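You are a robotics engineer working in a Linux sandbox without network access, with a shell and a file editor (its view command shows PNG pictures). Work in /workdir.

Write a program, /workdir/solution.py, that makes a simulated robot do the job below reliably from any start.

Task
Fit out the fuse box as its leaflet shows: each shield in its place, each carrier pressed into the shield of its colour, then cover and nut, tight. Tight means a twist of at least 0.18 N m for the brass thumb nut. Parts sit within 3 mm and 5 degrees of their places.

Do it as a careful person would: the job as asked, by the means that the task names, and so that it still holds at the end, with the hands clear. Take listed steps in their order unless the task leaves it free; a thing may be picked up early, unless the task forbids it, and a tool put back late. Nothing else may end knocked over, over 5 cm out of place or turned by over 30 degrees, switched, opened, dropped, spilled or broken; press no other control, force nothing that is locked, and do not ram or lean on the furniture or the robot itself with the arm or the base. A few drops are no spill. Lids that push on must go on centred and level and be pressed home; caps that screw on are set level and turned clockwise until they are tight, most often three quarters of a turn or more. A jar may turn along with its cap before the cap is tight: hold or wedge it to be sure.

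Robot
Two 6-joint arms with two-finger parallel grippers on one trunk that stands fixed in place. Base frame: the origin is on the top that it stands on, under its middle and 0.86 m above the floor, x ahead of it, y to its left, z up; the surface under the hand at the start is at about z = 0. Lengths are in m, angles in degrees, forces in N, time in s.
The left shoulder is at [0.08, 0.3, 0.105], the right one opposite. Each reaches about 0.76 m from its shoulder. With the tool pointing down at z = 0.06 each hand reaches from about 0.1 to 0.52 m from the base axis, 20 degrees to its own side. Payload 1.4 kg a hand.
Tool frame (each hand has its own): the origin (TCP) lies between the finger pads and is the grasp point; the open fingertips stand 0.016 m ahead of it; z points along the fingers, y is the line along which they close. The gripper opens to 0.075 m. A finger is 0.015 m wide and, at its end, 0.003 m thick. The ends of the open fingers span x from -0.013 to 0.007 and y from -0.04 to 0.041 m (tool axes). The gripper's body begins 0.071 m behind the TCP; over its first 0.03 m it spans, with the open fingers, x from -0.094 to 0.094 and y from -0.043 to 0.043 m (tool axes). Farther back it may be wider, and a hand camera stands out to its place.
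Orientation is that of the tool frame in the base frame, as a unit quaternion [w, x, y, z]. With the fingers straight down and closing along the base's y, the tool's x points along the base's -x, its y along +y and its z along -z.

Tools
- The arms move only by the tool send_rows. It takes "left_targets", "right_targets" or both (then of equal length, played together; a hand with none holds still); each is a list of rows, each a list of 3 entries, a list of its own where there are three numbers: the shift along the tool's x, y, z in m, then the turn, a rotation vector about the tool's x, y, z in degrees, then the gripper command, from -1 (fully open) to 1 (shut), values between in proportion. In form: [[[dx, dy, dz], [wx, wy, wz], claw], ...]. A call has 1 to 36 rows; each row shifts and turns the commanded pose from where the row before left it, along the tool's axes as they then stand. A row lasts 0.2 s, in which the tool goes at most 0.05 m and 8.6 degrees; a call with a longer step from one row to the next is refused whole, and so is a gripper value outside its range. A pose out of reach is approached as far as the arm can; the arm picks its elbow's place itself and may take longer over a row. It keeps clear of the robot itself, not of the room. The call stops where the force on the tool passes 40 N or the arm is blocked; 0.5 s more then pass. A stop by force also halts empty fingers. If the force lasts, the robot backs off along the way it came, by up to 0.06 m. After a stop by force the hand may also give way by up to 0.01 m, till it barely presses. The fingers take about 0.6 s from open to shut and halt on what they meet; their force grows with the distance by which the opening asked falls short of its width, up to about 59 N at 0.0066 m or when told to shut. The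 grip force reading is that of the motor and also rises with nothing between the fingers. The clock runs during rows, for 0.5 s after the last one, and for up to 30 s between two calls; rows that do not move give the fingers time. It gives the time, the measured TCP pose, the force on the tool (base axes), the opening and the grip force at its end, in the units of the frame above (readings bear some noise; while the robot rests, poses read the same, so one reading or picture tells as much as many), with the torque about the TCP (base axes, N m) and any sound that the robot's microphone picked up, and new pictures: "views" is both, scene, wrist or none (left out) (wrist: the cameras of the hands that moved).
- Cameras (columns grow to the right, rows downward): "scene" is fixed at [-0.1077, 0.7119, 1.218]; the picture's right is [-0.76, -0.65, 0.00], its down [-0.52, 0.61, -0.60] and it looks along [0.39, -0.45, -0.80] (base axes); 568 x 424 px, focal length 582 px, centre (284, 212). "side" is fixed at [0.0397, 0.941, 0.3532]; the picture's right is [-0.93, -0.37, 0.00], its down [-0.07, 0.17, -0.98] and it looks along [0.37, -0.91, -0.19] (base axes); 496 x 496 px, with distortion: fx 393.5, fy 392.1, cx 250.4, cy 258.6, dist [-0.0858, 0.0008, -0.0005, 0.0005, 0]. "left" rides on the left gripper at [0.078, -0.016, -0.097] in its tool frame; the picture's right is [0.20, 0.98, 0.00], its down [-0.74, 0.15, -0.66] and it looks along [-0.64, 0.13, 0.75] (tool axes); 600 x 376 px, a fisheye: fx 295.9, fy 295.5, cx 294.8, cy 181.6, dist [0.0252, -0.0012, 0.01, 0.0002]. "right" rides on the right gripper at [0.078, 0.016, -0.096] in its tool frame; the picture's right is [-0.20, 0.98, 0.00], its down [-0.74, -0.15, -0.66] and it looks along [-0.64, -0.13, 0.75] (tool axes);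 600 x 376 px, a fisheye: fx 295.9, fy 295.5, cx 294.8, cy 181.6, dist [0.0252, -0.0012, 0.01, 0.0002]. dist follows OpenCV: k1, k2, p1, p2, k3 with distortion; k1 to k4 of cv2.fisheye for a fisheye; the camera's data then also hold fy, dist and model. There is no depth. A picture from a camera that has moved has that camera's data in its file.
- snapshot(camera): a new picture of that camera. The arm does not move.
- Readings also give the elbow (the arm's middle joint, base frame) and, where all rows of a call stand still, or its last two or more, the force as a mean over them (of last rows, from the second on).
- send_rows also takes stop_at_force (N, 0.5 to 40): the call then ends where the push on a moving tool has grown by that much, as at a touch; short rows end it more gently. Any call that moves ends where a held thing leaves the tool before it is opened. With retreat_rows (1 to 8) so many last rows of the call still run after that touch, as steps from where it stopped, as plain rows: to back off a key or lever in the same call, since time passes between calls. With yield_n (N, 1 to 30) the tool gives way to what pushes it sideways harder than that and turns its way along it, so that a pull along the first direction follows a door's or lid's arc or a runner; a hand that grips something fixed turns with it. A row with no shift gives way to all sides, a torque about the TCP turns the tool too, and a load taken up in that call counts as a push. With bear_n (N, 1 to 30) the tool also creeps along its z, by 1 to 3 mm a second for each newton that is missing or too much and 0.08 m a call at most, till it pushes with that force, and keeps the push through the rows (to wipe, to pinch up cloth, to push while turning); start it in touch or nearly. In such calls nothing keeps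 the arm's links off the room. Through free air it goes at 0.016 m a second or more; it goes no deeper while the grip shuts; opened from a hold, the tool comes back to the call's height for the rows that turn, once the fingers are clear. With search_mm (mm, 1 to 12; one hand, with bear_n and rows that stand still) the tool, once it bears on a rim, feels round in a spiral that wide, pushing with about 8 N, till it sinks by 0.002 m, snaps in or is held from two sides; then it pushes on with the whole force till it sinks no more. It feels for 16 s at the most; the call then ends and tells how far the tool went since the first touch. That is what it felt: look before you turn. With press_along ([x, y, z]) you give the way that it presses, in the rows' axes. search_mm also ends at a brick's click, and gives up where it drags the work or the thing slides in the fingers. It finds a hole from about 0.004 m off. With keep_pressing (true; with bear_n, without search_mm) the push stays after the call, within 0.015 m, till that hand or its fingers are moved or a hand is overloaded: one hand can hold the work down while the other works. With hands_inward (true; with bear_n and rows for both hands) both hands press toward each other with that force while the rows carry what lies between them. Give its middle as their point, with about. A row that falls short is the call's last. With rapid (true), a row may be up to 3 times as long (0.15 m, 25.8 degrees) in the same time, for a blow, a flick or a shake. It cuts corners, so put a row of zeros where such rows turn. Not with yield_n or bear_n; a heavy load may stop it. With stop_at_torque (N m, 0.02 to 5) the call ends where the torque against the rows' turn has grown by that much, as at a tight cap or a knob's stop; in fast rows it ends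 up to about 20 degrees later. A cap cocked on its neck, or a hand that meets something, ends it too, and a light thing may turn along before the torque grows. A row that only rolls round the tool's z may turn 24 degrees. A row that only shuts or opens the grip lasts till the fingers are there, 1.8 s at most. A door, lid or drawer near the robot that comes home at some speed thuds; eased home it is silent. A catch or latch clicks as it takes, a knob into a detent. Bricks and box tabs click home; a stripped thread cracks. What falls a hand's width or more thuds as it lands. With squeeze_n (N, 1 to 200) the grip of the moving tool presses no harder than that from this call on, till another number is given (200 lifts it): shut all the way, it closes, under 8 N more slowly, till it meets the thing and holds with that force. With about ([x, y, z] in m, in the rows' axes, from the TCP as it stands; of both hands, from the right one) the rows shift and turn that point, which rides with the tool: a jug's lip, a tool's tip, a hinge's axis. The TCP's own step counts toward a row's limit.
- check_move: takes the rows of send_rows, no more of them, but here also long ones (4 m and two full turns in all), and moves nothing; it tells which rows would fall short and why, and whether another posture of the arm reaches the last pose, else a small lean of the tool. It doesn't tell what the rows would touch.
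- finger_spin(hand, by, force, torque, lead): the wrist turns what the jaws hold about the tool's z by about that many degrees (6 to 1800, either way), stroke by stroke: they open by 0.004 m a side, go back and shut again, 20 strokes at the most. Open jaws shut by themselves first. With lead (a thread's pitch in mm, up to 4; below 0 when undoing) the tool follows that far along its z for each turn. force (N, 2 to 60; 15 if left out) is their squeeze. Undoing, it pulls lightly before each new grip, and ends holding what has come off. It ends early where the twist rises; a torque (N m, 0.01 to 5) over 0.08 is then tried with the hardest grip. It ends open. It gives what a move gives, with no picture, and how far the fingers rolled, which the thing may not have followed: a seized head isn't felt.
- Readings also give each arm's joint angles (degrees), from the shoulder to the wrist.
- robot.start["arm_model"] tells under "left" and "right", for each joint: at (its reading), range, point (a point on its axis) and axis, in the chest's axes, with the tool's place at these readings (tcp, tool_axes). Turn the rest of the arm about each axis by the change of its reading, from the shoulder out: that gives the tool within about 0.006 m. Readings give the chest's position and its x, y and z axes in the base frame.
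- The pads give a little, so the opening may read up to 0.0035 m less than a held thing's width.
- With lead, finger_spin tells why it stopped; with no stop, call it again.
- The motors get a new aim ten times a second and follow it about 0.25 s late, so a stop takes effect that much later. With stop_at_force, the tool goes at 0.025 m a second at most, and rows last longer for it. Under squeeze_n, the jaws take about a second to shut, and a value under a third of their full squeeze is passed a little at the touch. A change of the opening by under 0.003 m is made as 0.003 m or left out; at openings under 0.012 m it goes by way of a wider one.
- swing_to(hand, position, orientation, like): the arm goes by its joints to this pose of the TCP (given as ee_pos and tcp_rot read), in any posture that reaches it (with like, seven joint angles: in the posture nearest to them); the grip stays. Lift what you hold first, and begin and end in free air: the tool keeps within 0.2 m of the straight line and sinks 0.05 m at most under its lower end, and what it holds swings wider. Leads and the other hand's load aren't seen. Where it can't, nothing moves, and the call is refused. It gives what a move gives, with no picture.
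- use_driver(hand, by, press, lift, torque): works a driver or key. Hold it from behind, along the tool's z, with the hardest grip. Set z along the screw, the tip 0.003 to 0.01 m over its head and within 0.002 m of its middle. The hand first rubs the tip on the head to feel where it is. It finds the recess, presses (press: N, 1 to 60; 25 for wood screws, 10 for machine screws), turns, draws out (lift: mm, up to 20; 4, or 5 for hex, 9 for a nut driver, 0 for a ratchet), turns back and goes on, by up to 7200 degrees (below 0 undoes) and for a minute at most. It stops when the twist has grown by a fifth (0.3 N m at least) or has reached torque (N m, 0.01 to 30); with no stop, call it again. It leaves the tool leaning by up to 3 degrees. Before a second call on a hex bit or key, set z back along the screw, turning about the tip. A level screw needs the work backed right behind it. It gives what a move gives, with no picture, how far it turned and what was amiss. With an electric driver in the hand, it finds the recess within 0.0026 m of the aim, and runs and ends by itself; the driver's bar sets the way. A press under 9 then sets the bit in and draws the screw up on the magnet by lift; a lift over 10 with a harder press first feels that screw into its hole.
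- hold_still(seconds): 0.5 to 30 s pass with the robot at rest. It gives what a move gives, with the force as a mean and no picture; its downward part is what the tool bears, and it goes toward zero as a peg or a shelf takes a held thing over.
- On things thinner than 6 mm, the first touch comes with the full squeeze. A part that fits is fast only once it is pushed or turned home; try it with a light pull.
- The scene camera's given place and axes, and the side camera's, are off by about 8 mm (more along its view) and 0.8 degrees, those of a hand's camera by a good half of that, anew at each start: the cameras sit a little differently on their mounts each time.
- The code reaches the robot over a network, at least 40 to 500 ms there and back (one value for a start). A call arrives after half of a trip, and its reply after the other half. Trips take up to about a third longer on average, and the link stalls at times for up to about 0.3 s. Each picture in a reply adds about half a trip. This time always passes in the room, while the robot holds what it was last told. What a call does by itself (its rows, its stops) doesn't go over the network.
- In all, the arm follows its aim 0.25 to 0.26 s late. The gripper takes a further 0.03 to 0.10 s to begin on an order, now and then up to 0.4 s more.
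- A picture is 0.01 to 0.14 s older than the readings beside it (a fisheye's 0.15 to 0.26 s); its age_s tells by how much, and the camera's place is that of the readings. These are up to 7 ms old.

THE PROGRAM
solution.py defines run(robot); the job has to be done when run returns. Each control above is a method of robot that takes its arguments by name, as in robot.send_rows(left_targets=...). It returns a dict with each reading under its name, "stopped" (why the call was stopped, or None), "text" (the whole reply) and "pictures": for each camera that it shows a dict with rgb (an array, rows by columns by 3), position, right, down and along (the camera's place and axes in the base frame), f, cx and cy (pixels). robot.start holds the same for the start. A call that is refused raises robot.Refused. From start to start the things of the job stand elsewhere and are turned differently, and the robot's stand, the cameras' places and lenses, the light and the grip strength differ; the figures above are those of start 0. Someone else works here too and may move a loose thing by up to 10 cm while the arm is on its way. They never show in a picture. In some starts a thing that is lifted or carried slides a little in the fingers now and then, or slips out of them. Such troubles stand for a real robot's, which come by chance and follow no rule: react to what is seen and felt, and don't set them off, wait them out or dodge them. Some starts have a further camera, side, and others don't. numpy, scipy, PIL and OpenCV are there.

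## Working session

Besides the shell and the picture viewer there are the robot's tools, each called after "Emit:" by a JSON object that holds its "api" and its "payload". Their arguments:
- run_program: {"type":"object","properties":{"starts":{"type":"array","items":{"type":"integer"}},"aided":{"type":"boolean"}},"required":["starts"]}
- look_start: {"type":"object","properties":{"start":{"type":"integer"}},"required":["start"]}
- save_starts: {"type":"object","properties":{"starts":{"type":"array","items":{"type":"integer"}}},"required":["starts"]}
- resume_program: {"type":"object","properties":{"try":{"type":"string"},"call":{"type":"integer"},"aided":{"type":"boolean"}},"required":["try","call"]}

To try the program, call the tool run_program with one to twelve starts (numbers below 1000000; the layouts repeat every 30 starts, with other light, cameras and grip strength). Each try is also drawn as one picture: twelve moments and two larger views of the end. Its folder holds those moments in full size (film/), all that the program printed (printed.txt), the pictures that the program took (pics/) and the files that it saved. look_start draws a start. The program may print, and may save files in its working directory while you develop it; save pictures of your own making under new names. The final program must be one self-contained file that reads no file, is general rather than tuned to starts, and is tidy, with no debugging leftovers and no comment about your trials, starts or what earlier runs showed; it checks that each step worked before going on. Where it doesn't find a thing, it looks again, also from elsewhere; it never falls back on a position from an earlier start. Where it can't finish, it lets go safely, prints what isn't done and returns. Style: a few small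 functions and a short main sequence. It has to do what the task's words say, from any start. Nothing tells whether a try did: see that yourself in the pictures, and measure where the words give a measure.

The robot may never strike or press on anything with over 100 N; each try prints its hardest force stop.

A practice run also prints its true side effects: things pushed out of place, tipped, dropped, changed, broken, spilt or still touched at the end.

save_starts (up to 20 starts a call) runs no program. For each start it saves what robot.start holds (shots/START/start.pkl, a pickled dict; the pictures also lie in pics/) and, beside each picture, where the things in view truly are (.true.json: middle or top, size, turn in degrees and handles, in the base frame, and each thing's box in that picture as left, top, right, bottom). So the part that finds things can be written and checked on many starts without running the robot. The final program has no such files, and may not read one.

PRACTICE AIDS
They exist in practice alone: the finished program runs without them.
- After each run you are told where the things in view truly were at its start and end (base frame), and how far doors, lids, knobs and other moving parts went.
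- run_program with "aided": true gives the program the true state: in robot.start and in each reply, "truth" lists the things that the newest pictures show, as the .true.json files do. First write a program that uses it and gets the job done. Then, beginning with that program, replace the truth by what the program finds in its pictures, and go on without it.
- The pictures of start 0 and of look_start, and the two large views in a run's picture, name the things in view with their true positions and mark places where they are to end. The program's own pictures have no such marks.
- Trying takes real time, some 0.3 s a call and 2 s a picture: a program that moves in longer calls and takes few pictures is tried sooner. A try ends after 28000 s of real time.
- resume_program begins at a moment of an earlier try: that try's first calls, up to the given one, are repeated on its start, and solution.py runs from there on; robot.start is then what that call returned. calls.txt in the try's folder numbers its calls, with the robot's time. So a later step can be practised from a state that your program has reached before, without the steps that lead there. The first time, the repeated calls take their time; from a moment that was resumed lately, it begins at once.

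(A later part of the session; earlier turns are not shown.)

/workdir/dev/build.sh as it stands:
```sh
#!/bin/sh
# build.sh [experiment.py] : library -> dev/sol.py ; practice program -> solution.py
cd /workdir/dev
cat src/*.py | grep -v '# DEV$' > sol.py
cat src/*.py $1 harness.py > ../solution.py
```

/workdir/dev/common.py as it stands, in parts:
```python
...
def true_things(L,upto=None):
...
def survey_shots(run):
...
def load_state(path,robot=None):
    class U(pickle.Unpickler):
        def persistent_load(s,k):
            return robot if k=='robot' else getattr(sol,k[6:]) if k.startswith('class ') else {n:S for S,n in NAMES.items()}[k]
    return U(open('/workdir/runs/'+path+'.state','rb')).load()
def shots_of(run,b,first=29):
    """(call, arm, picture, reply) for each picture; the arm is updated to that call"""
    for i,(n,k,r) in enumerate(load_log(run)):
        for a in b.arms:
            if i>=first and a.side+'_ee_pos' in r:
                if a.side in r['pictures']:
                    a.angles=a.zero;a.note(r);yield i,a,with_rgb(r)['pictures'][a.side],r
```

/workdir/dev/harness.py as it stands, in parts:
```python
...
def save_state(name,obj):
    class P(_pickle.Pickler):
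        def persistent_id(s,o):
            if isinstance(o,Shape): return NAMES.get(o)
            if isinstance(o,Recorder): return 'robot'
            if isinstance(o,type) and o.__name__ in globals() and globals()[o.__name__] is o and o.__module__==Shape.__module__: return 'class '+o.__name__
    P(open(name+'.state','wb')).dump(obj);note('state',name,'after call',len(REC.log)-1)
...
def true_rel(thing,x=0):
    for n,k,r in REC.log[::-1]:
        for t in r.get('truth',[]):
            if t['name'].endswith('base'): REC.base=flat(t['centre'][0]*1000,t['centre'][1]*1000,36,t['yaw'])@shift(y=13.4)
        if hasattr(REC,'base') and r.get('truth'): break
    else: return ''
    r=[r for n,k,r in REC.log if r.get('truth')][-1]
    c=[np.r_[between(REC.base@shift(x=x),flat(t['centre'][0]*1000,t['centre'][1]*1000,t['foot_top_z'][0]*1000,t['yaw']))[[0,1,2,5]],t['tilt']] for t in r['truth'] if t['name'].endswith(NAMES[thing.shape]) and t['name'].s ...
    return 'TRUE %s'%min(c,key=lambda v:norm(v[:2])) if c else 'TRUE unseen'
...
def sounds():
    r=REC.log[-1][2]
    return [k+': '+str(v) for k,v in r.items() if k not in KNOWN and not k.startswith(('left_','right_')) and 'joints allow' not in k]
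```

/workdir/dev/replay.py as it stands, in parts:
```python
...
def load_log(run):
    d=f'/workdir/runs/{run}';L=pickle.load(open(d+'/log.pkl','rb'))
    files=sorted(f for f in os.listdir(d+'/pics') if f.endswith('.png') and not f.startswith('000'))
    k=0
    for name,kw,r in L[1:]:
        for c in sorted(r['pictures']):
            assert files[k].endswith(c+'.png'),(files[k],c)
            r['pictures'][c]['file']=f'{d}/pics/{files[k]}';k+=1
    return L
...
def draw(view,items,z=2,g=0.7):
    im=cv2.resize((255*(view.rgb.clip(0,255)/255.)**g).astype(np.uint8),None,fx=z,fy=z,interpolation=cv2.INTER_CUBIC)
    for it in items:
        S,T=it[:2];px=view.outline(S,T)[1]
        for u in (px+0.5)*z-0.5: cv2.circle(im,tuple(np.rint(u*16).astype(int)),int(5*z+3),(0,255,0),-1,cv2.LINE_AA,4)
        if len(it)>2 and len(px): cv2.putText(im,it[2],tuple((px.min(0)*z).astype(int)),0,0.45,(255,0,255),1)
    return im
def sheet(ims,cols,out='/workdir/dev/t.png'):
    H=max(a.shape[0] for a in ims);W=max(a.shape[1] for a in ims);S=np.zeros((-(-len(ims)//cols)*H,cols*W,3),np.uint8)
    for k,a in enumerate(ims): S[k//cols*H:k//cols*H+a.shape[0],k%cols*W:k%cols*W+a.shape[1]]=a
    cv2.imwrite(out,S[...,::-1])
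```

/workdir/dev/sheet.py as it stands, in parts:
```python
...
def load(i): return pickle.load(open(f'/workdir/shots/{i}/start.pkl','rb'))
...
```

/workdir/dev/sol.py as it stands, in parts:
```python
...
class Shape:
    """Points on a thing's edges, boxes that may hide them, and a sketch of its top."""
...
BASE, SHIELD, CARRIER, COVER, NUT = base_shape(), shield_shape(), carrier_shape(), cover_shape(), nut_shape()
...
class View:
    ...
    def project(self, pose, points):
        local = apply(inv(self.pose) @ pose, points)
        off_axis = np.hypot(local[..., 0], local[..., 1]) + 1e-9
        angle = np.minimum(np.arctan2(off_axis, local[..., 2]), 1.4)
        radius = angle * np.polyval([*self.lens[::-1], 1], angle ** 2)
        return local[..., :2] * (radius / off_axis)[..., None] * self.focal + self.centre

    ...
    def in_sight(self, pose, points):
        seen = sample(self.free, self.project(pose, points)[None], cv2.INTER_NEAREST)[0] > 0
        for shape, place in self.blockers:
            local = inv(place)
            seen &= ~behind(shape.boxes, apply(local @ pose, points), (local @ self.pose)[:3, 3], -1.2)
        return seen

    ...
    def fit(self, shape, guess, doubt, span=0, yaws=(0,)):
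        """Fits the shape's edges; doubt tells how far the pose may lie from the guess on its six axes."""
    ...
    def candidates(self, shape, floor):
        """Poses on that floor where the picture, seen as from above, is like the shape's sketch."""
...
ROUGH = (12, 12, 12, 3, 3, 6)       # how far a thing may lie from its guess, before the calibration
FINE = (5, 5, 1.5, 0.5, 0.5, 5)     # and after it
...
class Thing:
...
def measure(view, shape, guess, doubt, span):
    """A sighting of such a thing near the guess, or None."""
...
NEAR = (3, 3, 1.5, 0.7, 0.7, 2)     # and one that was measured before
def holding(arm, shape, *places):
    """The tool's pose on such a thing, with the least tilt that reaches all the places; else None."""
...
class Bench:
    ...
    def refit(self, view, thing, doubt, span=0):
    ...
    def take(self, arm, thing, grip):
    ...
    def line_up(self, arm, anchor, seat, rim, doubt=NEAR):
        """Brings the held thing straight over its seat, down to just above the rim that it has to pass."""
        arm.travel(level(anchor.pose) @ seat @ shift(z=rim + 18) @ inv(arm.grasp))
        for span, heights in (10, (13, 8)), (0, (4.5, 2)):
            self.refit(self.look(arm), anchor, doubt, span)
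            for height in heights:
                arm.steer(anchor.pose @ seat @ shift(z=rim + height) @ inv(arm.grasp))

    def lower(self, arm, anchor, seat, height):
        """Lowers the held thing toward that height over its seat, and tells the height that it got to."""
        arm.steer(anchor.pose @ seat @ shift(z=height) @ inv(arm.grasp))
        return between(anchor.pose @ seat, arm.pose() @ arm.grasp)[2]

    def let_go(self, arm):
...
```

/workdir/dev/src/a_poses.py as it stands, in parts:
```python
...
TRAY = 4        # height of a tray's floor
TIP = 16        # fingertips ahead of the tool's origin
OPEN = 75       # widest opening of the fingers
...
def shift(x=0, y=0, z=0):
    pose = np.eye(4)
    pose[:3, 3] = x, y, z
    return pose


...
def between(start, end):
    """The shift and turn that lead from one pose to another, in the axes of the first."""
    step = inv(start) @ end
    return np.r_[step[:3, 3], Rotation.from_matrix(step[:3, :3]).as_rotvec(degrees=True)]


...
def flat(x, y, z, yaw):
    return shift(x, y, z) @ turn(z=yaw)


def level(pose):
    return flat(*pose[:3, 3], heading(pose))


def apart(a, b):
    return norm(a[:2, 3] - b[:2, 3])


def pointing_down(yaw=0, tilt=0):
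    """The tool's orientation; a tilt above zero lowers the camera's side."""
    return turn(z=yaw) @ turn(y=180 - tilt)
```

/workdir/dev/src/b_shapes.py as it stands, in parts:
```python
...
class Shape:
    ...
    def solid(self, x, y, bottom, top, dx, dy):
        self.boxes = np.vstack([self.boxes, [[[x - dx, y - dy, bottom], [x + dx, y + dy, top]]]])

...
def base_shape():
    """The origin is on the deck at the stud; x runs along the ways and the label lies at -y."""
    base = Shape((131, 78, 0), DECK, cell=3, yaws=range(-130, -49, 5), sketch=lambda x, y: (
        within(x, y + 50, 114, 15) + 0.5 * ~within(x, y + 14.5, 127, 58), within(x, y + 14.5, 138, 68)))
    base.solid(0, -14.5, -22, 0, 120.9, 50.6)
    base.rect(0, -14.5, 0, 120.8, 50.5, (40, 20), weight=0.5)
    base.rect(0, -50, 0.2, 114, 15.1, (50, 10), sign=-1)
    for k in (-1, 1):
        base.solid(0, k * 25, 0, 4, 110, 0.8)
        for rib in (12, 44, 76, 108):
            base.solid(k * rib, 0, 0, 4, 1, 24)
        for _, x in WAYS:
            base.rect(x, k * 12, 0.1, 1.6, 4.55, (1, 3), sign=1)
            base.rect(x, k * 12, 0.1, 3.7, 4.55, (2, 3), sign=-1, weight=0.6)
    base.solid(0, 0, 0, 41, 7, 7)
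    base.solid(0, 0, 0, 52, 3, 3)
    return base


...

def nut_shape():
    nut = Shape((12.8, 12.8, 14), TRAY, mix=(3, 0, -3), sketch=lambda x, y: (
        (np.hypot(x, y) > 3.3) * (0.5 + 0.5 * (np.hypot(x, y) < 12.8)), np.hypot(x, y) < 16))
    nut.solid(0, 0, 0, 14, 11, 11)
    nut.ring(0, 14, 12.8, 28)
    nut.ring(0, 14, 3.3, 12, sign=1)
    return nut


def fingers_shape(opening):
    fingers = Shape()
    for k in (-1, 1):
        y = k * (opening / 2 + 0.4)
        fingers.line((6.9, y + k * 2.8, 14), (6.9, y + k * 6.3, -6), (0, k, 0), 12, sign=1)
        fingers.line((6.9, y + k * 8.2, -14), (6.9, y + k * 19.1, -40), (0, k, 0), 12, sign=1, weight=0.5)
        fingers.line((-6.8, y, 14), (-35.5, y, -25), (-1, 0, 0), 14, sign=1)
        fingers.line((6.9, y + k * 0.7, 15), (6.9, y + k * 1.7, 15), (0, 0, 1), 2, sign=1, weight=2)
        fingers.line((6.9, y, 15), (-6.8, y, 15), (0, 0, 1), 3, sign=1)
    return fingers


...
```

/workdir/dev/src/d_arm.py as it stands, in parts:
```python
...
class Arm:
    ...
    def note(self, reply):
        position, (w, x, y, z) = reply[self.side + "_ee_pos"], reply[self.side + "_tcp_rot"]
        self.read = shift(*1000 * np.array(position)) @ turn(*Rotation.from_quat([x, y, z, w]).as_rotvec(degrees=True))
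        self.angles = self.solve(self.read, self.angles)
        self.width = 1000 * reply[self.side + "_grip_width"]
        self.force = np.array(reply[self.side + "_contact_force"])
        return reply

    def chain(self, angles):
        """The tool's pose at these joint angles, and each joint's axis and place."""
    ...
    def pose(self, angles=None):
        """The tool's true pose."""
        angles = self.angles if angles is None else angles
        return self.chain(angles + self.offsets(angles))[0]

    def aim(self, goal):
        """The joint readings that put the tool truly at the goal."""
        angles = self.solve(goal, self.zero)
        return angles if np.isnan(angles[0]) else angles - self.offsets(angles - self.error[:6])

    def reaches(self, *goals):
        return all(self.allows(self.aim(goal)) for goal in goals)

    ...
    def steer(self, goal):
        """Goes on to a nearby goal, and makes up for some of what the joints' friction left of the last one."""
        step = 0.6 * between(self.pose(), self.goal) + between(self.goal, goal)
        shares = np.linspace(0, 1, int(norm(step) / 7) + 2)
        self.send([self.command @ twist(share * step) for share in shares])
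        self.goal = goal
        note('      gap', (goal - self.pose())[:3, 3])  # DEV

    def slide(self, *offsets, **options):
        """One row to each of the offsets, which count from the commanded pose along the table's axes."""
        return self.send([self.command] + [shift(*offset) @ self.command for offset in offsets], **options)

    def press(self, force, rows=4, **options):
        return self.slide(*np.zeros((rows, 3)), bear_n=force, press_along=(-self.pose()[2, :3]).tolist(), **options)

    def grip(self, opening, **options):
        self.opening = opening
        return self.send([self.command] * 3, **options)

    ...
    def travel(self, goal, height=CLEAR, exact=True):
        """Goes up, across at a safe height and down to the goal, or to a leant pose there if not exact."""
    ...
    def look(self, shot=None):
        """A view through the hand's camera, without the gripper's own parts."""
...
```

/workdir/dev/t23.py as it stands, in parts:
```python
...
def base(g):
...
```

View /workdir/dev/t.png

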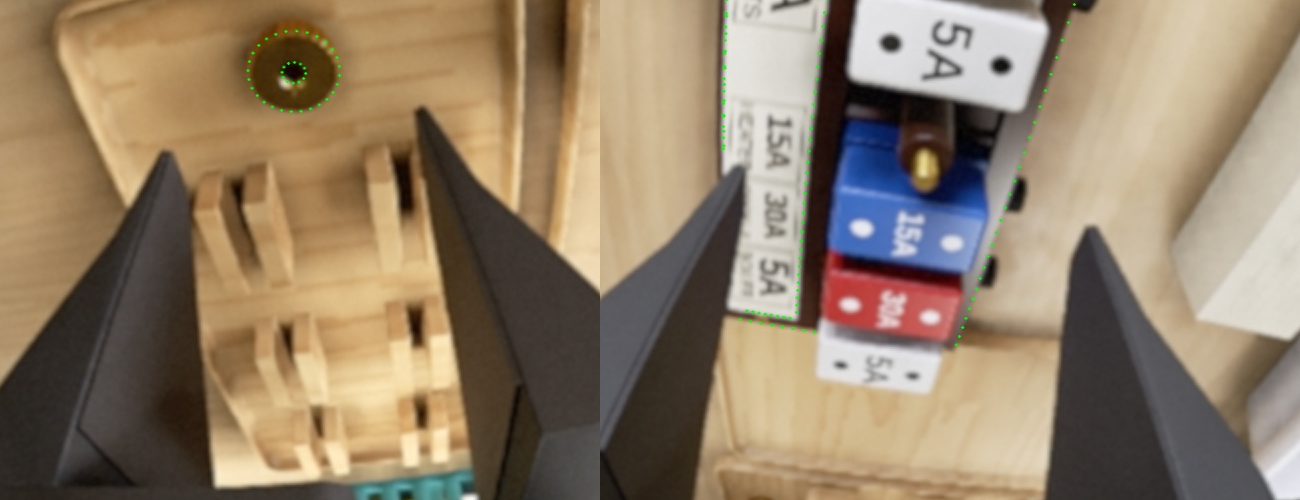

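```bash
cd /workdir/dev; cat > replay.py.new <<'E'
E
rm replay.py.new; python3 - <<'E'
s=open('replay.py').read()
s=s.replace("""    k=0
    for name,kw,r in L[1:]:""","""    k=len(files)-sum(len(r['pictures']) for _,_,r in L[1:])
    for name,kw,r in L[1:]:""")
open('replay.py','w').write(s)
E
cat > a.py <<'E'
from common import *
b=load_state('017_start0/carriers');ims=[]
nut=[t for t in b.things if t.shape is NUT][0]
def ring(r,z,n=28,sign=0):
    S=Shape((r,r,z));S.ring(0,z,r,n,sign=sign);return S
for i,a,p,r in shots_of('017_start0',b,169):
    v=a.look((p,a.angles))
    if a.side=='right':
        T=flat(178,-195,4,0)
        for R in (11.5,11.8,12.1,12.4,12.7,13):
            f=v.fit(ring(R,14),T,(5,5,.1,.1,.1,.1),6);print(i,R,'%.2f'%f.score,f.pose[:3,3],end=' | ')
        print()
        S=ring(12.2,14);f=v.fit(S,T,(5,5,.1,.1,.1,.1),6);it=[(S,f.pose),(ring(3,14,12),f.pose),(ring(13,0),f.pose)];u=v.project(f.pose,np.array([0,0,10.]))
    else:
        T=b.base.pose;it=[(ring(3,52,12),T),(ring(7,41,16),T),(ring(3,41,12),T)];u=v.project(T,np.array([0,0,42.]))
    u=u.astype(int);im=draw(v,it,z=4,g=0.7);ims.append(im[4*u[1]-130:4*u[1]+130,4*u[0]-130:4*u[0]+130]);
    c=p['rgb'][u[1]-32:u[1]+33,u[0]-32:u[0]+33];ims.append(cv2.resize(c,None,fx=4,fy=4,interpolation=cv2.INTER_CUBIC))
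sheet(ims[::2]+ims[1::2],5)
E
python3 a.py
```

```text
170 11.5 0.31 [ 177.5 -196.3    4. ] | 170 11.8 0.41 [ 177.2 -196.7    4. ] | 170 12.1 0.76 [ 177.1 -196.9    4. ] | 170 12.4 0.49 [ 177.  -197.1    4. ] | 170 12.7 0.36 [ 176.8 -197.5    4. ] | 170 13 0.27 [ 176.7 -197.7    4. ] | 
172 11.5 0.34 [ 177.5 -195.2    4. ] | 172 11.8 0.29 [ 176.8 -195.6    4. ] | 172 12.1 0.62 [ 176.8 -195.8    4. ] | 172 12.4 0.62 [ 176.7 -195.9    4. ] | 172 12.7 0.39 [ 176.9 -196.3    4. ] | 172 13 0.31 [ 177.3 -196.6    4. ] | 
174 11.5 0.36 [ 177.6 -196.7    4. ] | 174 11.8 0.47 [ 177.6 -196.2    4. ] | 174 12.1 0.68 [ 177.6 -195.9    4. ] | 174 12.4 0.53 [ 177.9 -195.7    4. ] | 174 12.7 0.44 [ 178.2 -195.5    4. ] | 174 13 0.35 [ 178.5 -195.4    4. ] | 
```

View /workdir/dev/t.png

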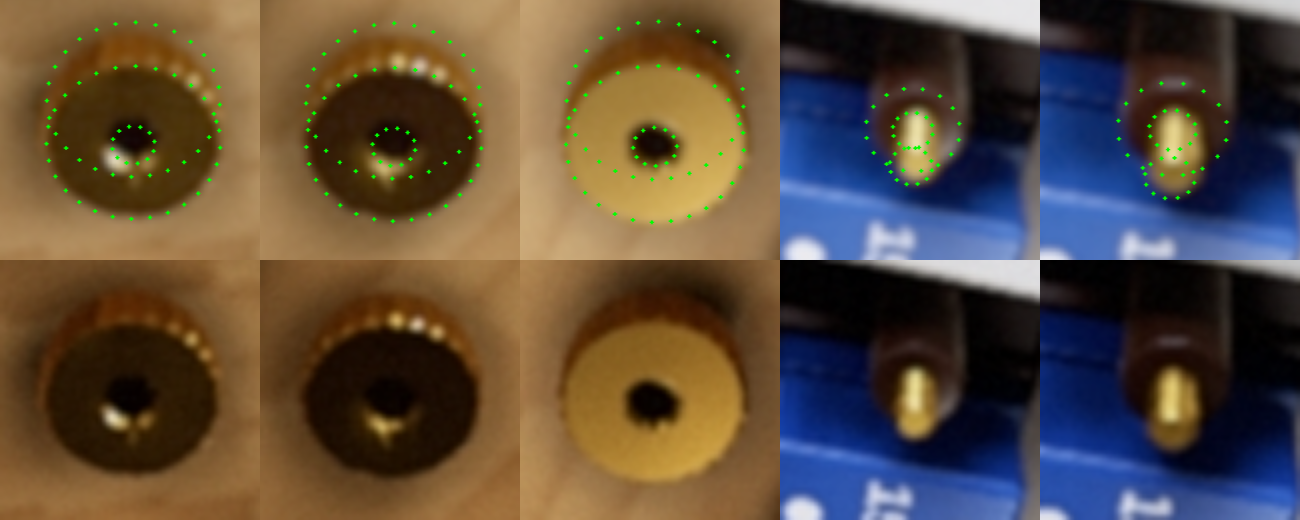

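```bash
cd /workdir/dev; python3 - <<'E'
p='src/b_shapes.py';s=open(p).read()
old=s[s.index('def nut_shape'):s.index('def fingers_shape')]
s=s.replace(old,'''def nut_shape():
    nut = Shape((12.8, 12.8, 14), TRAY, mix=(1, 0, -3), sketch=lambda x, y: (
        np.hypot(x, y) < 13, (np.hypot(x, y) < 19) & (np.hypot(x, y) > 5)))
    nut.solid(0, 0, 0, 14, 11, 11)
    nut.ring(0, 14, 12.15, 28)
    nut.ring(0, 14, 3.2, 10, sign=1, weight=0.5)
    return nut


''')
s=s.replace('''    base.solid(0, 0, 0, 52, 3, 3)
''','''    base.solid(0, 0, 0, 52, 3, 3)
    base.ring(0, 52, 3, 12, sign=-1)
''')
open(p,'w').write(s)
E
./build.sh; cat > a.py <<'E'
from common import *
tot={}
for run in ('012_start0','006_start0','006_start3','006_start7','005_start10','005_start3','005_start4'):
    R,arms,shots=survey_shots(run)
    nut=[t for t in true_things(R.L) if t.shape is NUT]
    if not nut: continue
    T=nut[0].pose
    for k,(arm,s) in enumerate(shots):
        v=arm.look(s)
        if not v.in_sight(T,np.array([[0,0,14.]]))[0] or norm(T[:3,3]-v.pose[:3,3])>330: continue
        out=[]
        for mix in ((3,0,-3),(1.5,0,-3),(1,0,-3),(0,0,-3),(0,-1,-2)):
            NUT.mix=mix;c=v.candidates(NUT,NUT.floor)
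            m=[measure(v,NUT,g,ROUGH,6) for g in c]
            hit=[(i,x.fit.score) for i,(g,x) in enumerate(zip(c,m)) if apart(g,T)<25 and x]
            ghosts=[round(x.fit.score,2) for g,x in zip(c,m) if apart(g,T)>=25 and x]
            out.append(('%d:%.2f'%hit[0] if hit else 'c' if any(apart(g,T)<25 for g in c) else '-')+(str(ghosts) if ghosts else ''))
        print(run,k,int(norm(T[:3,3]-v.pose[:3,3])),out)
E
python3 a.py
```

```text
012_start0 5 318 ['-', '-', '-', '-', '-']
012_start0 8 228 ['-', '0:0.45', '0:0.45', '0:0.46', '0:0.46']
012_start0 9 239 ['0:0.82', '0:0.82', '2:0.83', '-', 'c']
006_start0 5 319 ['-', '-', '-', '-', '-']
006_start0 8 227 ['-', 'c', 'c', 'c', 'c']
006_start0 9 239 ['0:0.82', '0:0.82', '2:0.82', '-', '-']
006_start3 8 226 ['-', '0:0.59', '0:0.57', '0:0.58', 'c']
006_start3 9 250 ['2:0.83', '-', '-', '-', '-']
006_start7 5 320 ['-', '-', '-', '-', '-']
006_start7 8 234 ['-', 'c', 'c', 'c', 'c']
006_start7 9 246 ['0:0.86', '0:0.85', '-', '-', '-']
005_start10 9 256 ['3:0.47', '0:0.47', '0:0.47', '-', '-']
005_start3 9 246 ['0:0.82', '-', '-', '-', '-']
```

```bash
cd /workdir; python3 - <<'E'
import json,glob
for s in range(30):
    d={}
    for f in glob.glob(f'shots/{s}/pics/*.true.json')+glob.glob(f'shots/{s}/*.true.json'):
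        j=json.load(open(f));j=j if isinstance(j,list) else j.get('things',j)
        for t in j:
            d.setdefault(t['name'],set()).add((round(t['centre'][0]*1000),round(t['centre'][1]*1000),round(t['yaw'])))
    g=lambda n:sorted(d.get(n,[]))
    print(s,'nut',g('brass thumb nut'),'base',g('fuse box base'),'cover',g('fuse box cover'),'shtray',g('shield tray'),'ctray',g('carrier tray'))
E
```

```text
0 nut [(178, -195, -90)] base [(234, 183, -91)] cover [(416, 220, -96)] shtray [] ctray [(290, -195, -90)]
1 nut [(197, -212, -86)] base [(230, 192, -84)] cover [(415, 207, -96)] shtray [] ctray [(309, -204, -86)]
2 nut [(160, -213, -88)] base [(272, 186, -85)] cover [(395, 185, -90)] shtray [] ctray [(272, -210, -88)]
3 nut [(178, -158, -89)] base [(237, 237, -92)] cover [(415, 253, -85)] shtray [] ctray [(290, -156, -89)]
4 nut [(194, -257, -91)] base [(312, 140, -92)] cover [(466, 164, -82)] shtray [] ctray [(306, -259, -91)]
5 nut [(251, -245, -91)] base [(304, 137, -95)] cover [(458, 150, -87)] shtray [] ctray [(363, -247, -91)]
6 nut [(180, -195, -93)] base [(257, 189, -87)] cover [(404, 207, -88)] shtray [] ctray [(292, -200, -93)]
7 nut [(178, -195, -90)] base [(242, 195, -92)] cover [(411, 206, -90)] shtray [] ctray [(290, -195, -90)]
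8 nut [(169, -200, -90)] base [(271, 194, -81)] cover [(395, 185, -90)] shtray [] ctray [(281, -201, -90)]
9 nut [(229, -254, -92)] base [(273, 140, -82)] cover [(462, 147, -90)] shtray [] ctray [(341, -257, -92)]
10 nut [(149, -200, -90)] base [(259, 186, -91)] cover [(411, 219, -92)] shtray [] ctray [(261, -200, -90)]
11 nut [(218, -251, -88)] base [(324, 136, -93)] cover [(467, 146, -87)] shtray [] ctray [(330, -248, -88)]
12 nut [(166, -207, -89)] base [(267, 187, -88)] cover [(406, 204, -91)] shtray [] ctray [(278, -205, -89)]
13 nut [(173, -211, -89)] base [(211, 193, -93)] cover [(413, 210, -89)] shtray [] ctray [(285, -209, -89)]
14 nut [(181, -250, -90)] base [(245, 145, -96)] cover [(420, 158, -85)] shtray [] ctray [(293, -251, -90)]
15 nut [(170, -206, -91)] base [(222, 185, -89)] cover [(415, 219, -86)] shtray [] ctray [(282, -208, -91)]
16 nut [(195, -213, -86)] base [(209, 195, -87)] cover [(395, 185, -90)] shtray [] ctray [(306, -205, -86)]
17 nut [(173, -213, -87)] base [(259, 194, -83)] cover [(395, 185, -90)] shtray [] ctray [(285, -207, -87)]
18 nut [(190, -200, -93)] base [(250, 191, -81)] cover [(399, 185, -90)] shtray [] ctray [(301, -206, -93)]
19 nut [(153, -254, -89)] base [(199, 139, -83)] cover [(395, 135, -90)] shtray [] ctray []
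20 nut [(198, -201, -89)] base [(213, 189, -94)] cover [(413, 208, -94)] shtray [] ctray [(310, -198, -89)]
21 nut [(196, -213, -87)] base [(241, 192, -100)] cover [(412, 201, -98)] shtray [] ctray [(308, -206, -87)]
22 nut [(209, -247, -94)] base [(246, 143, -94)] cover [(468, 137, -97)] shtray [] ctray [(321, -254, -94)]Traceback (most recent call last):
  File "<stdin>", line 7, in <module>
KeyError: 'yaw'
```

```bash
cd /workdir/dev; cat > x9.py <<'E'

def nut_rel(b):
    r=[r for n,k,r in REC.log if r.get('truth')][-1]
    return [(t['name'][-5:],t['centre'],t['yaw'],t['tilt'],t['foot_top_z']) for t in r['truth'] if t['name'][-5:] in('b nut','cover',' base')]
def run(robot):
    b=load_state('017_start0/carriers',robot);sh=b.shields;I=np.eye(4);arm=b.right
    first=True
    for x,y in ((153,-254),(149,-200),(160,-213),(181,-250)):
        for tilt in (0,15,-15):
            out=[]
            for yaw in range(-90,181,30):
                g=shift(x,y,9)@pointing_down(yaw,tilt)@shift(z=-TIP)
                if not arm.reaches(g,shift(z=40)@g): out.append('%d:ik'%yaw);continue
                P=[arm.command,arm.chain(arm.aim(shift(300,-190,130)@pointing_down(yaw/2+20,0)))[0]]+[arm.chain(arm.aim(shift(z=u)@g))[0] for u in (100,40,0)]
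                rows=[[(s[:3]/1000).tolist(),s[3:].tolist(),0] for s in [between(a,c) for a,c in zip(P,P[1:])]]
                r=robot.check_move(right_targets=rows)
                if first: note({k:v for k,v in r.items()});first=False
                out.append('%d:%s'%(yaw,r['text'][:110].replace('\n',' ')))
            note(x,y,tilt,out)
    arm=b.left
    thing=min([t for t in b.things if t.shape is CARRIER],key=lambda t:apart(t.pose,sh[0].pose));s=sh[0]
    thing.pose=s.pose@shift(z=-4)
    b.take(arm,thing,holding(arm,CARRIER,thing.pose))
    b.line_up(arm,s,I,12)
    if b.lower(arm,s,I,4)>8: note('MISS');return
    r=arm.slide(*[(0,0,-d) for d in np.arange(2,36,1.5)],stop_at_force=32);note('   pushed',between(s.pose,arm.pose()@arm.grasp),arm.force,sounds(),r['text'][-300:])
    thing.pose=s.pose@shift(z=-9);b.let_go(arm);note('   PLACED',true_rel(thing,-92))
    cover=[t for t in b.things if t.shape is COVER][0];nut=[t for t in b.things if t.shape is NUT][0]
    arm.opening=OPEN
    arm.travel(level(b.base.pose)@shift(z=82)@pointing_down(0,0));b.refit(b.look(arm),b.base,NEAR,10)
    b.take(arm,cover,holding(arm,COVER,cover.pose,b.base.pose))
    b.line_up(arm,b.base,I,38,(0.3,0.3,0.3,0.1,0.1,0.1))
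    for h in (34,28,23,19,15,12): b.lower(arm,b.base,I,h)
    b.look(arm);note(nut_rel(b),true_rel(cover))
    b.lower(arm,b.base,I,5)
    arm.press(4);note('   pressed',between(b.base.pose,arm.pose()@arm.grasp),arm.force,sounds())
    b.let_go(arm);note(nut_rel(b),true_rel(cover),between(b.base.pose,cover.pose))
    save_state('cover',b)
    arm=b.right;nut.pose=flat(*nut.pose[:3,3],-180)
    spot=flat(*b.spots[0][:3,3],-120)
    b.take(arm,nut,holding(arm,NUT,nut.pose,spot))
    arm.travel(spot@shift(z=15)@inv(arm.grasp));b.look(arm)
    for h in (10,5,1,-1): b.lower(arm,Thing(NUT,'',spot),I,h)
    b.let_go(arm);note(nut_rel(b),nut.pose[:3,3])
    arm=b.left;nut.pose=flat(*nut.pose[:2,3],TRAY,-90);top=shift(z=44.5)
    b.take(arm,nut,holding(arm,NUT,nut.pose,cover.pose@top))
    b.line_up(arm,cover,top,7.5)
    b.look(arm);note(nut_rel(b))
    arm.press(3);note('   pressed',between(cover.pose@top,arm.pose()@arm.grasp),arm.force,sounds())
    b.look(arm);note(nut_rel(b))
    save_state('nut',b)
E
./build.sh x9.py; grep -c . ../runs/017_start0/calls.txt; tail -1 ../runs/017_start0/calls.txt
```

```text
448
448 684.5 s send_rows
```

Emit:
{"api": "resume_program", "payload": {"try": "017_start0", "call": 448, "aided": true}}

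```text
start 0: the program ran to its end; ended at 725 s after 124 calls; force stops 0; side effects: fb carrier1 is still touched; picture: runs/018_start0/film.png
truly, at the start (base frame, m): fuse box base middle [0.234, 0.183, 0.044], turned -91.0 degrees; red fuse shield middle [0.28, -0.063, 0.01], turned -90.0 degrees; yellow fuse shield middle [0.208, -0.008, 0.01], turned -90.0 degrees; white fuse shield middle [0.352, -0.063, 0.01], turned -90.0 degrees; blue fuse shield middle [0.352, -0.008, 0.01], turned -90.0 degrees; red fuse shield middle [0.208, -0.063, 0.01], turned -90.0 degrees; white fuse shield middle [0.28, -0.008, 0.01], turned -90.0 degrees; fuse box cover middle [0.416, 0.22, 0.023], turned -96.0 degrees; red fuse carrier middle [0.315, -0.167, 0.029], turned -90.0 degrees; yellow fuse carrier middle [0.395, -0.223, 0.029], turned -90.0 degrees; white fuse carrier middle [0.235, -0.223, 0.029], turned -90.0 degrees; blue fuse carrier middle [0.235, -0.167, 0.029], turned -90.0 degrees; red fuse carrier middle [0.395, -0.167, 0.029], turned -90.0 degrees; white fuse carrier middle [0.315, -0.223, 0.029], turned -90.0 degrees; brass thumb nut middle [0.178, -0.195, 0.011], turned -90.0 degrees; carrier tray middle [0.29, -0.195, 0.013], turned -90.0 degrees
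truly, at the end (base frame, m): fuse box base middle [0.235, 0.188, 0.044], turned -92.0 degrees; red fuse shield middle [0.247, 0.128, 0.042], turned -92.0 degrees; yellow fuse shield middle [0.249, 0.248, 0.042], turned -91.0 degrees; white fuse shield middle [0.246, 0.096, 0.042], turned -92.0 degrees; blue fuse shield middle [0.248, 0.16, 0.042], turned -92.0 degrees; red fuse shield middle [0.282, 0.362, 0.024], turned 103.0 degrees; white fuse shield middle [0.249, 0.215, 0.042], turned -92.0 degrees; fuse box cover middle [0.416, 0.22, 0.023], turned -96.0 degrees; red fuse carrier middle [0.25, 0.274, 0.075], turned -91.0 degrees; yellow fuse carrier middle [0.249, 0.249, 0.05], turned -92.0 degrees; white fuse carrier middle [0.249, 0.215, 0.051], turned -92.0 degrees; blue fuse carrier middle [0.248, 0.159, 0.051], turned -92.0 degrees; red fuse carrier middle [0.247, 0.128, 0.051], turned -92.0 degrees; white fuse carrier middle [0.246, 0.096, 0.051], turned -92.0 degrees; brass thumb nut middle [0.178, -0.195, 0.011], turned -90.0 degrees; kitchen scale tare button middle [0.184, 0.385, 0.019], slid to -0.0 (shut 0.0, open 0.002)
truly, parts that move: kitchen scale tare button slides from 0 (shut) to 2 (open) mm: -0 at the start, -0 to -0 on the way, -0 at the end; peg jaw turns from 0 (shut) to 17 (open) degrees: -0 at the start, -0 to -0 on the way, -0 at the end
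calls 125 cpu 3 real 87
```

```bash
cd /workdir; grep -v "gap" runs/018_start0/notes.txt | cut -c1-900
```

```text
[1] {'stopped': None, 'text': 'right hand would fall short: row 2, 3, 4 (row 2: joint 4 at its end (1 is at the shoulder); short by 0.012 m and 4.0 degrees; no clear posture reaches the last pose from here; it does with the tool turned by [0.0, 30.0, 0.0] degrees about the base axes)', 'right hand would fall short': 'row 2, 3, 4 (row 2: joint 4 at its end (1 is at the shoulder); short by 0.012 m and 4.0 degrees; no clear posture reaches the last pose from here; it does with the tool turned by [0.0, 30.0, 0.0] degrees about the base axes)', 'truth': [{'name': 'fuse box base', 'centre': [0.234, 0.183, 0.044], 'size': [0.25, 0.115, 0.088], 'yaw': -91.0, 'tilt': 0, 'foot_top_z': [0.0, 0.088]}, {'name': 'red fuse shield', 'centre': [0.246, 0.122, 0.042], 'size': [0.026, 0.046, 0.012], 'yaw': -91.0, 'tilt': 0, 'foot_top_z': [0.036, 0.048]}, {'name': 'yellow fuse shield', 'centre': [0.248, 0.24
[9] 153 -254 0 ['-90:right hand would fall short: row 2, 3, 4 (row 2: joint 4 at its end (1 is at the shoulder); short by 0.012 m a', "-60:right hand would fall short: row 3, 4 (row 3: the arm would meet the robot's body; short by 0.025 m and 0.0 de", "-30:right hand would fall short: row 3, 4 (row 3: the arm would meet the robot's body; short by 0.013 m and 0.0 de", '0:every row is in reach', "30:right hand would fall short: row 3, 4 (row 3: the arm would meet the robot's body; short by 0.04 m and 0.0 deg", "60:right hand would fall short: row 3, 4 (row 3: the arm would meet the robot's body; short by 0.02 m and 0.0 deg", "90:right hand would fall short: row 3, 4 (row 3: the arm would meet the robot's body; short by 0.018 m and 0.0 de", "120:right hand would fall short: row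 3, 4 (row 3: the arm would meet the robot's body; short by 0.031 m and 0.0 de", '150:right hand would fall short: 
[16] 153 -254 15 ['-90:ik', '-60:right hand would fall short: row 2, 3, 4 (row 2: joint 4 at its end (1 is at the shoulder); short by 0.005 m a', "-30:right hand would fall short: row 3, 4 (row 3: the arm would meet the robot's body; short by 0.039 m and 0.0 de", "0:right hand would fall short: row 4 (row 4: the arm would meet the robot's body; short by 0.023 m and 0.0 degre", "30:right hand would fall short: row 2, 3, 4 (row 2: the arm would meet the robot's body; short by 0.007 m and 1.0", "60:right hand would fall short: row 3, 4 (row 3: the arm would meet the robot's body; short by 0.035 m and 0.0 de", "90:right hand would fall short: row 3, 4 (row 3: the arm would meet the robot's body; short by 0.036 m and 0.0 de", '120:right hand would fall short: row 2, 3, 4 (row 2: joint 4 at its end (1 is at the shoulder); short by 0.015 m a', '150:ik', '180:ik']
[26] 153 -254 -15 ['-90:right hand would fall short: row 2, 3, 4 (row 2: joint 4 at its end (1 is at the shoulder); short by 0.009 m a', "-60:right hand would fall short: row 3, 4 (row 3: the arm would meet the robot's body; short by 0.013 m and 0.0 de", '-30:every row is in reach', '0:every row is in reach', "30:right hand would fall short: row 4 (row 4: the arm would meet the robot's body; short by 0.04 m and 0.0 degree", "60:right hand would fall short: row 4 (row 4: the arm would meet the robot's body; short by 0.038 m and 0.0 degre", '90:every row is in reach', '120:right hand would fall short: row 2, 3, 4 (row 2: joint 4 at its end (1 is at the shoulder); short by 0.005 m a', '150:right hand would fall short: row 2, 3, 4 (row 2: joint 4 at its end (1 is at the shoulder); short by 0.014 m a', "180:right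 hand would fall short: row 2, 3, 4 (row 2: the arm would meet the robot's body; 
[35] 149 -200 0 ['-90:ik', '-60:every row is in reach', '-30:every row is in reach', '0:every row is in reach', '30:every row is in reach', "60:right hand would fall short: row 3, 4 (row 3: the arm would meet the robot's body; short by 0.01 m and 0.0 deg", "90:right hand would fall short: row 4 (row 4: the arm would meet the robot's body; short by 0.006 m and 0.0 degre", '120:every row is in reach', "150:right hand would fall short: row 4 (row 4: the arm would meet the robot's body; short by 0.017 m and 0.0 degre", "180:right hand would fall short: row 3, 4 (row 3: the arm would meet the robot's body; short by 0.024 m and 0.0 de"]
[43] 149 -200 15 ['-90:ik', '-60:right hand would fall short: row 2 (row 2: joint 4 at its end (1 is at the shoulder); short by 0.006 m and 2.0', '-30:every row is in reach', '0:every row is in reach', "30:right hand would fall short: row 4 (row 4: the arm would meet the robot's body; short by 0.028 m and 0.0 degre", "60:right hand would fall short: row 3, 4 (row 3: the arm would meet the robot's body; short by 0.045 m and 0.0 de", "90:right hand would fall short: row 4 (row 4: the arm would meet the robot's body; short by 0.023 m and 0.0 degre", '120:every row is in reach', '150:every row is in reach', '180:ik']
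[53] 149 -200 -15 ["-90:right hand would fall short: row 3, 4 (row 3: the arm would meet the robot's body; short by 0.058 m and 0.0 de", '-60:every row is in reach', '-30:every row is in reach', '0:every row is in reach', '30:every row is in reach', '60:every row is in reach', '90:every row is in reach', '120:every row is in reach', "150:right hand would fall short: row 4 (row 4: the arm would meet the robot's body; short by 0.031 m and 0.0 degre", "180:right hand would fall short: row 3, 4 (row 3: the arm would meet the robot's body; short by 0.047 m and 0.0 de"]
[62] 160 -213 0 ["-90:right hand would fall short: row 3, 4 (row 3: the arm would meet the robot's body; short by 0.027 m and 0.0 de", '-60:every row is in reach', '-30:every row is in reach', '0:every row is in reach', "30:right hand would fall short: row 4 (row 4: the arm would meet the robot's body; short by 0.012 m and 0.0 degre", "60:right hand would fall short: row 3, 4 (row 3: the arm would meet the robot's body; short by 0.009 m and 0.0 de", '90:every row is in reach', '120:every row is in reach', "150:right hand would fall short: row 4 (row 4: the arm would meet the robot's body; short by 0.01 m and 0.0 degree", '180:ik']
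[70] 160 -213 15 ['-90:ik', '-60:every row is in reach', '-30:every row is in reach', '0:every row is in reach', "30:right hand would fall short: row 3, 4 (row 3: the arm would meet the robot's body; short by 0.016 m and 0.0 de", "60:right hand would fall short: row 3, 4 (row 3: the arm would meet the robot's body; short by 0.041 m and 0.0 de", '90:every row is in reach', '120:every row is in reach', '150:right hand would fall short: row 2 (row 2: joint 4 at its end (1 is at the shoulder); short by 0.01 m and 4.0 ', '180:ik']
[80] 160 -213 -15 ["-90:right hand would fall short: row 3, 4 (row 3: the arm would meet the robot's body; short by 0.048 m and 0.0 de", '-60:every row is in reach', '-30:every row is in reach', '0:every row is in reach', '30:every row is in reach', '60:every row is in reach', '90:every row is in reach', '120:every row is in reach', "150:right hand would fall short: row 4 (row 4: the arm would meet the robot's body; short by 0.026 m and 0.0 degre", "180:right hand would fall short: row 3, 4 (row 3: the arm would meet the robot's body; short by 0.06 m and 0.0 deg"]
[89] 181 -250 0 ["-90:right hand would fall short: row 4 (row 4: the arm would meet the robot's body; short by 0.031 m and 0.0 degre", '-60:every row is in reach', '-30:every row is in reach', '0:every row is in reach', "30:right hand would fall short: row 3, 4 (row 3: the arm would meet the robot's body; short by 0.015 m and 0.0 de", "60:right hand would fall short: row 4 (row 4: the arm would meet the robot's body; short by 0.028 m and 0.0 degre", '90:every row is in reach', '120:every row is in reach', "150:right hand would fall short: row 3, 4 (row 3: the arm would meet the robot's body; short by 0.021 m and 0.0 de", '180:ik']
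[97] 181 -250 15 ['-90:right hand would fall short: row 2 (row 2: joint 4 at its end (1 is at the shoulder); short by 0.012 m and 6.0', '-60:every row is in reach', '-30:every row is in reach', "0:right hand would fall short: row 4 (row 4: the arm would meet the robot's body; short by 0.021 m and 0.0 degre", "30:right hand would fall short: row 3, 4 (row 3: the arm would meet the robot's body; short by 0.049 m and 0.0 de", "60:right hand would fall short: row 4 (row 4: the arm would meet the robot's body; short by 0.037 m and 0.0 degre", '90:every row is in reach', '120:every row is in reach', '150:ik', '180:ik']
[106] 181 -250 -15 ["-90:right hand would fall short: row 4 (row 4: the arm would meet the robot's body; short by 0.039 m and 0.0 degre", '-60:every row is in reach', '-30:every row is in reach', '0:every row is in reach', '30:every row is in reach', '60:every row is in reach', '90:every row is in reach', "120:right hand would fall short: row 4 (row 4: the arm would meet the robot's body; short by 0.004 m and 0.0 degre", "150:right hand would fall short: row 3, 4 (row 3: the arm would meet the robot's body; short by 0.042 m and 0.0 de", '180:ik']
[106] take red carrier left tilt 0
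[108]     red carrier 0.63 72 [ 0.1 -0.3  0.9  0.1  0.2  0.3]
[111]     red carrier 0.64 72 [ 0.8  0.2 -0.3  0.   0.  -0.4]
[115]    width 43.3
[118]     red carrier 0.49 72 [-0.1  0.1 -0.5  0.   0.5 -0.1]
[118]     red shield 0.34 45 [ 5.1  1.2  0.7 -0.   0.2  0.4]
[118]    rel [-5.3 -1.5 29.5 -0.6 -0.1 -0.1] TRUE [59.5  0.7 -9.   0.   0. ]
[121]     red carrier 0.48 72 [-0.   0.1  0.3  0.  -0.1 -0. ]
[121]     red shield 0.24 35 [-0.3 -0.  -0.1  0.1 -0.1 -0.1]
[121]    rel [-0.6 -0.7 19.6 -0.  -0.1  0. ] TRUE [59.5  0.7 -9.   0.   0. ]
[124]    down [-4.8 -3.  10.5  0.1  0.9  0.3] [-0.5 -2.8 30.1] []
[124] MISS
```

```bash
cd /workdir/runs/018_start0; python3 - <<'E'
import cv2,numpy as np
cv2.imwrite('/workdir/dev/t.png',np.hstack([cv2.imread('v%d.jpg'%k)[100:560,380:820] for k in (111,118,121)]))
import pickle
L=pickle.load(open('log.pkl','rb'))
for i in range(111,125):
    r=L[i][2];print(i,r['time'],r['left_ee_pos'],r['left_contact_force'],r.get('heard'),[(t['centre'],t['tilt']) for t in r.get('truth',[]) if t['name'] in('red fuse shield','fuse box base') and t['centre'][1]>.17])
E
grep -v gap ../014_start0/notes.txt | sed -n '/take white carrier right/,/state carrier2/p' | cut -c1-170 | grep -v "0\.[0-9][0-9] [0-9]"
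```

```text
111 710.4 [0.2539, 0.2781, 0.1048] [-0.4, -0.3, 0.2] None [([0.234, 0.183, 0.044], 0), ([0.25, 0.274, 0.042], 0)]
112 711.4 [0.253, 0.2786, 0.0999] [1.5, -0.3, 0.1] None [([0.234, 0.183, 0.044], 0), ([0.25, 0.274, 0.042], 0)]
113 712.4 [0.2534, 0.278, 0.0895] [0.1, -0.1, 1.2] None [([0.234, 0.183, 0.044], 0), ([0.25, 0.274, 0.042], 0)]
114 713.5 [0.2542, 0.2776, 0.0811] [-0.7, -0.8, 2.0] None [([0.234, 0.183, 0.044], 0), ([0.25, 0.274, 0.042], 0)]
115 714.8 [0.253, 0.2782, 0.0807] [1.2, -0.8, 0.6] None [([0.234, 0.183, 0.044], 0), ([0.25, 0.274, 0.042], 0)]
116 716.5 [0.253, 0.2734, 0.1076] [-0.7, -1.6, -11.5] None [([0.234, 0.176, 0.059], 7), ([0.25, 0.269, 0.069], 1)]
117 718.5 [0.2533, 0.2796, 0.1149] [0.2, 0.2, 0.9] None [([0.235, 0.188, 0.044], 0), ([0.282, 0.362, 0.024], 0)]
118 719.4 [0.2533, 0.2796, 0.1148] [0.4, -1.1, -0.5] None [([0.235, 0.188, 0.044], 0), ([0.282, 0.362, 0.024], 0)]
119 720.5 [0.2545, 0.2756, 0.1097] [-0.3, 1.2, -0.3] None [([0.235, 0.188, 0.044], 0), ([0.282, 0.362, 0.024], 0)]
120 721.4 [0.2536, 0.275, 0.1045] [1.4, -0.2, -0.1] None [([0.235, 0.188, 0.044], 0), ([0.282, 0.362, 0.024], 0)]
121 722.2 [0.2535, 0.2751, 0.1045] [0.3, 1.0, 0.8] None [([0.235, 0.188, 0.044], 0), ([0.282, 0.362, 0.024], 0)]
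122 723.2 [0.2536, 0.2739, 0.1018] [-0.5, -0.4, 0.7] None [([0.235, 0.188, 0.044], 0), ([0.282, 0.362, 0.024], 0)]
123 724.1 [0.2534, 0.2752, 0.101] [0.8, -0.3, 8.8] None [([0.235, 0.188, 0.044], 0), ([0.282, 0.362, 0.024], 0)]
124 725.2 [0.2512, 0.2786, 0.0955] [-0.5, -2.8, 30.1] None [([0.235, 0.188, 0.044], 0), ([0.282, 0.362, 0.024], 0)]
[144] take white carrier right tilt 6
[153]    width 43.2
[157]    rel [-3.   0.8 29.6  0.  -0.5  0. ]
[160]    rel [ 0.6 -0.1 17.6 -0.1  0.   0.1]
[164]    down [ 0.3  0.1 -3.6  0.2  0.5  0. ] [1.3 2.9 9. ] [] TRUE [92.8  0.2 -3.  -1.   1. ]
[168]    PLACED [91.2  0.8 -3.1  1.1 -0.1 -0.3] TRUE [92.8  0.2 -2.   0.   0. ]
[168] take white carrier left tilt 0
[177]    width 43.3
[181]    rel [-5.4  0.4 29.8  0.2  0.7 -0.2]
[186]    rel [ 0.3  0.6 17.8  0.   0.5 -0. ]
[190]    down [-0.4 -0.4 -4.2  0.2 -0.  -0. ] [-0.1 -1.8 12.3] [] TRUE [-28.2   0.1  -4.    0.    2. ]
[191]    pressed [-0.3 -0.3 -4.1  0.2 -0.  -0. ] [ 0.2 -0.8  8.7] [] TRUE [-28.2   0.1  -4.    0.    2. ]
[192]    pressed [ -2.1  -2.5 -14.   -0.1   0.3   0.1] [-0.4 -4.3 27.4] ['heard: snap'] TRUE [-28.2   0.1  -9.    0.    2. ]
[196]    PLACED [-30.   -0.3 -12.1   0.4  -0.3  -0.5] TRUE [-27.2   0.1  -9.    0.    1. ]
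[196] state carrier2 after call 196
```

View /workdir/dev/t.png

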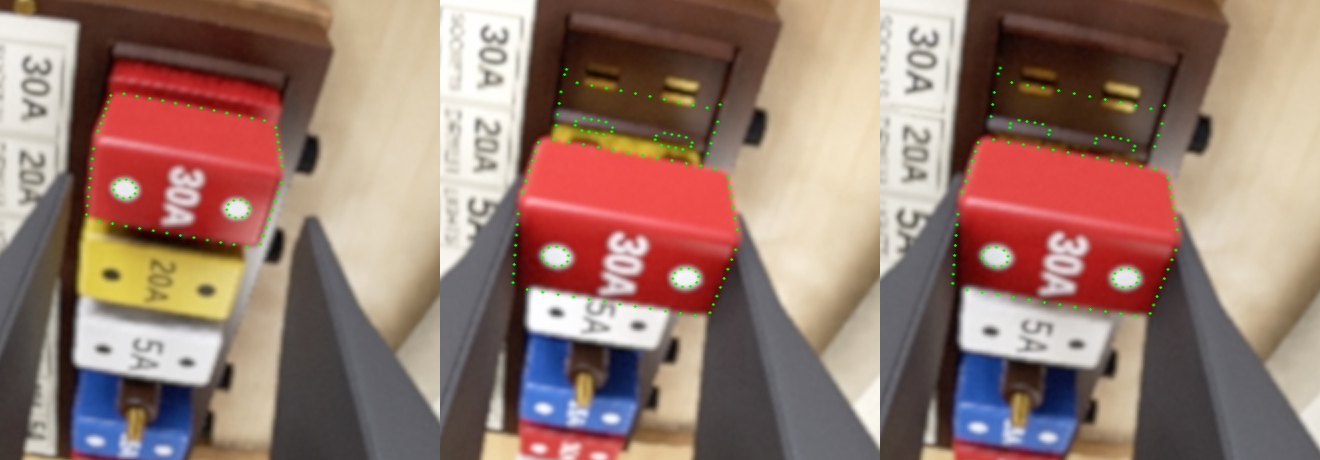

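```bash
cd /workdir
cd dev; python3 - <<'E'
s=open('x9.py').read()
a=s.index("    first=True");b=s.index("    arm=b.left\n    thing=min")
s=s[:a]+s[b:]
a=s.index("    b.take(arm,thing,holding(arm,CARRIER,thing.pose))");b=s.index("    r=arm.slide(")
s=s[:a]+'''    grip=holding(arm,CARRIER,thing.pose);arm.opening=51
    arm.travel(shift(z=33)@level(thing.pose)@grip);b.refit(b.look(arm),thing,FINE,10)
    for h in (27,22,18,8,0): arm.steer(shift(z=h)@level(thing.pose)@grip)
    arm.grip(0,squeeze_n=50);arm.load,arm.grasp=thing,inv(arm.pose())@thing.pose
'''+s[b:]
s=s.replace("nut.pose=flat(*nut.pose[:3,3],-180)","nut.pose=flat(*nut.pose[:3,3],165)").replace("b.spots[0][:3,3],-120)","b.spots[0][:3,3],165)")
s=s.replace("b.take(arm,nut,holding(arm,NUT,nut.pose,spot))","b.take(arm,nut,shift(z=5)@pointing_down(180,-15)@shift(z=-TIP))")
open('x9.py','w').write(s)
E
./build.sh x9.py
```

```text
(no output)
```

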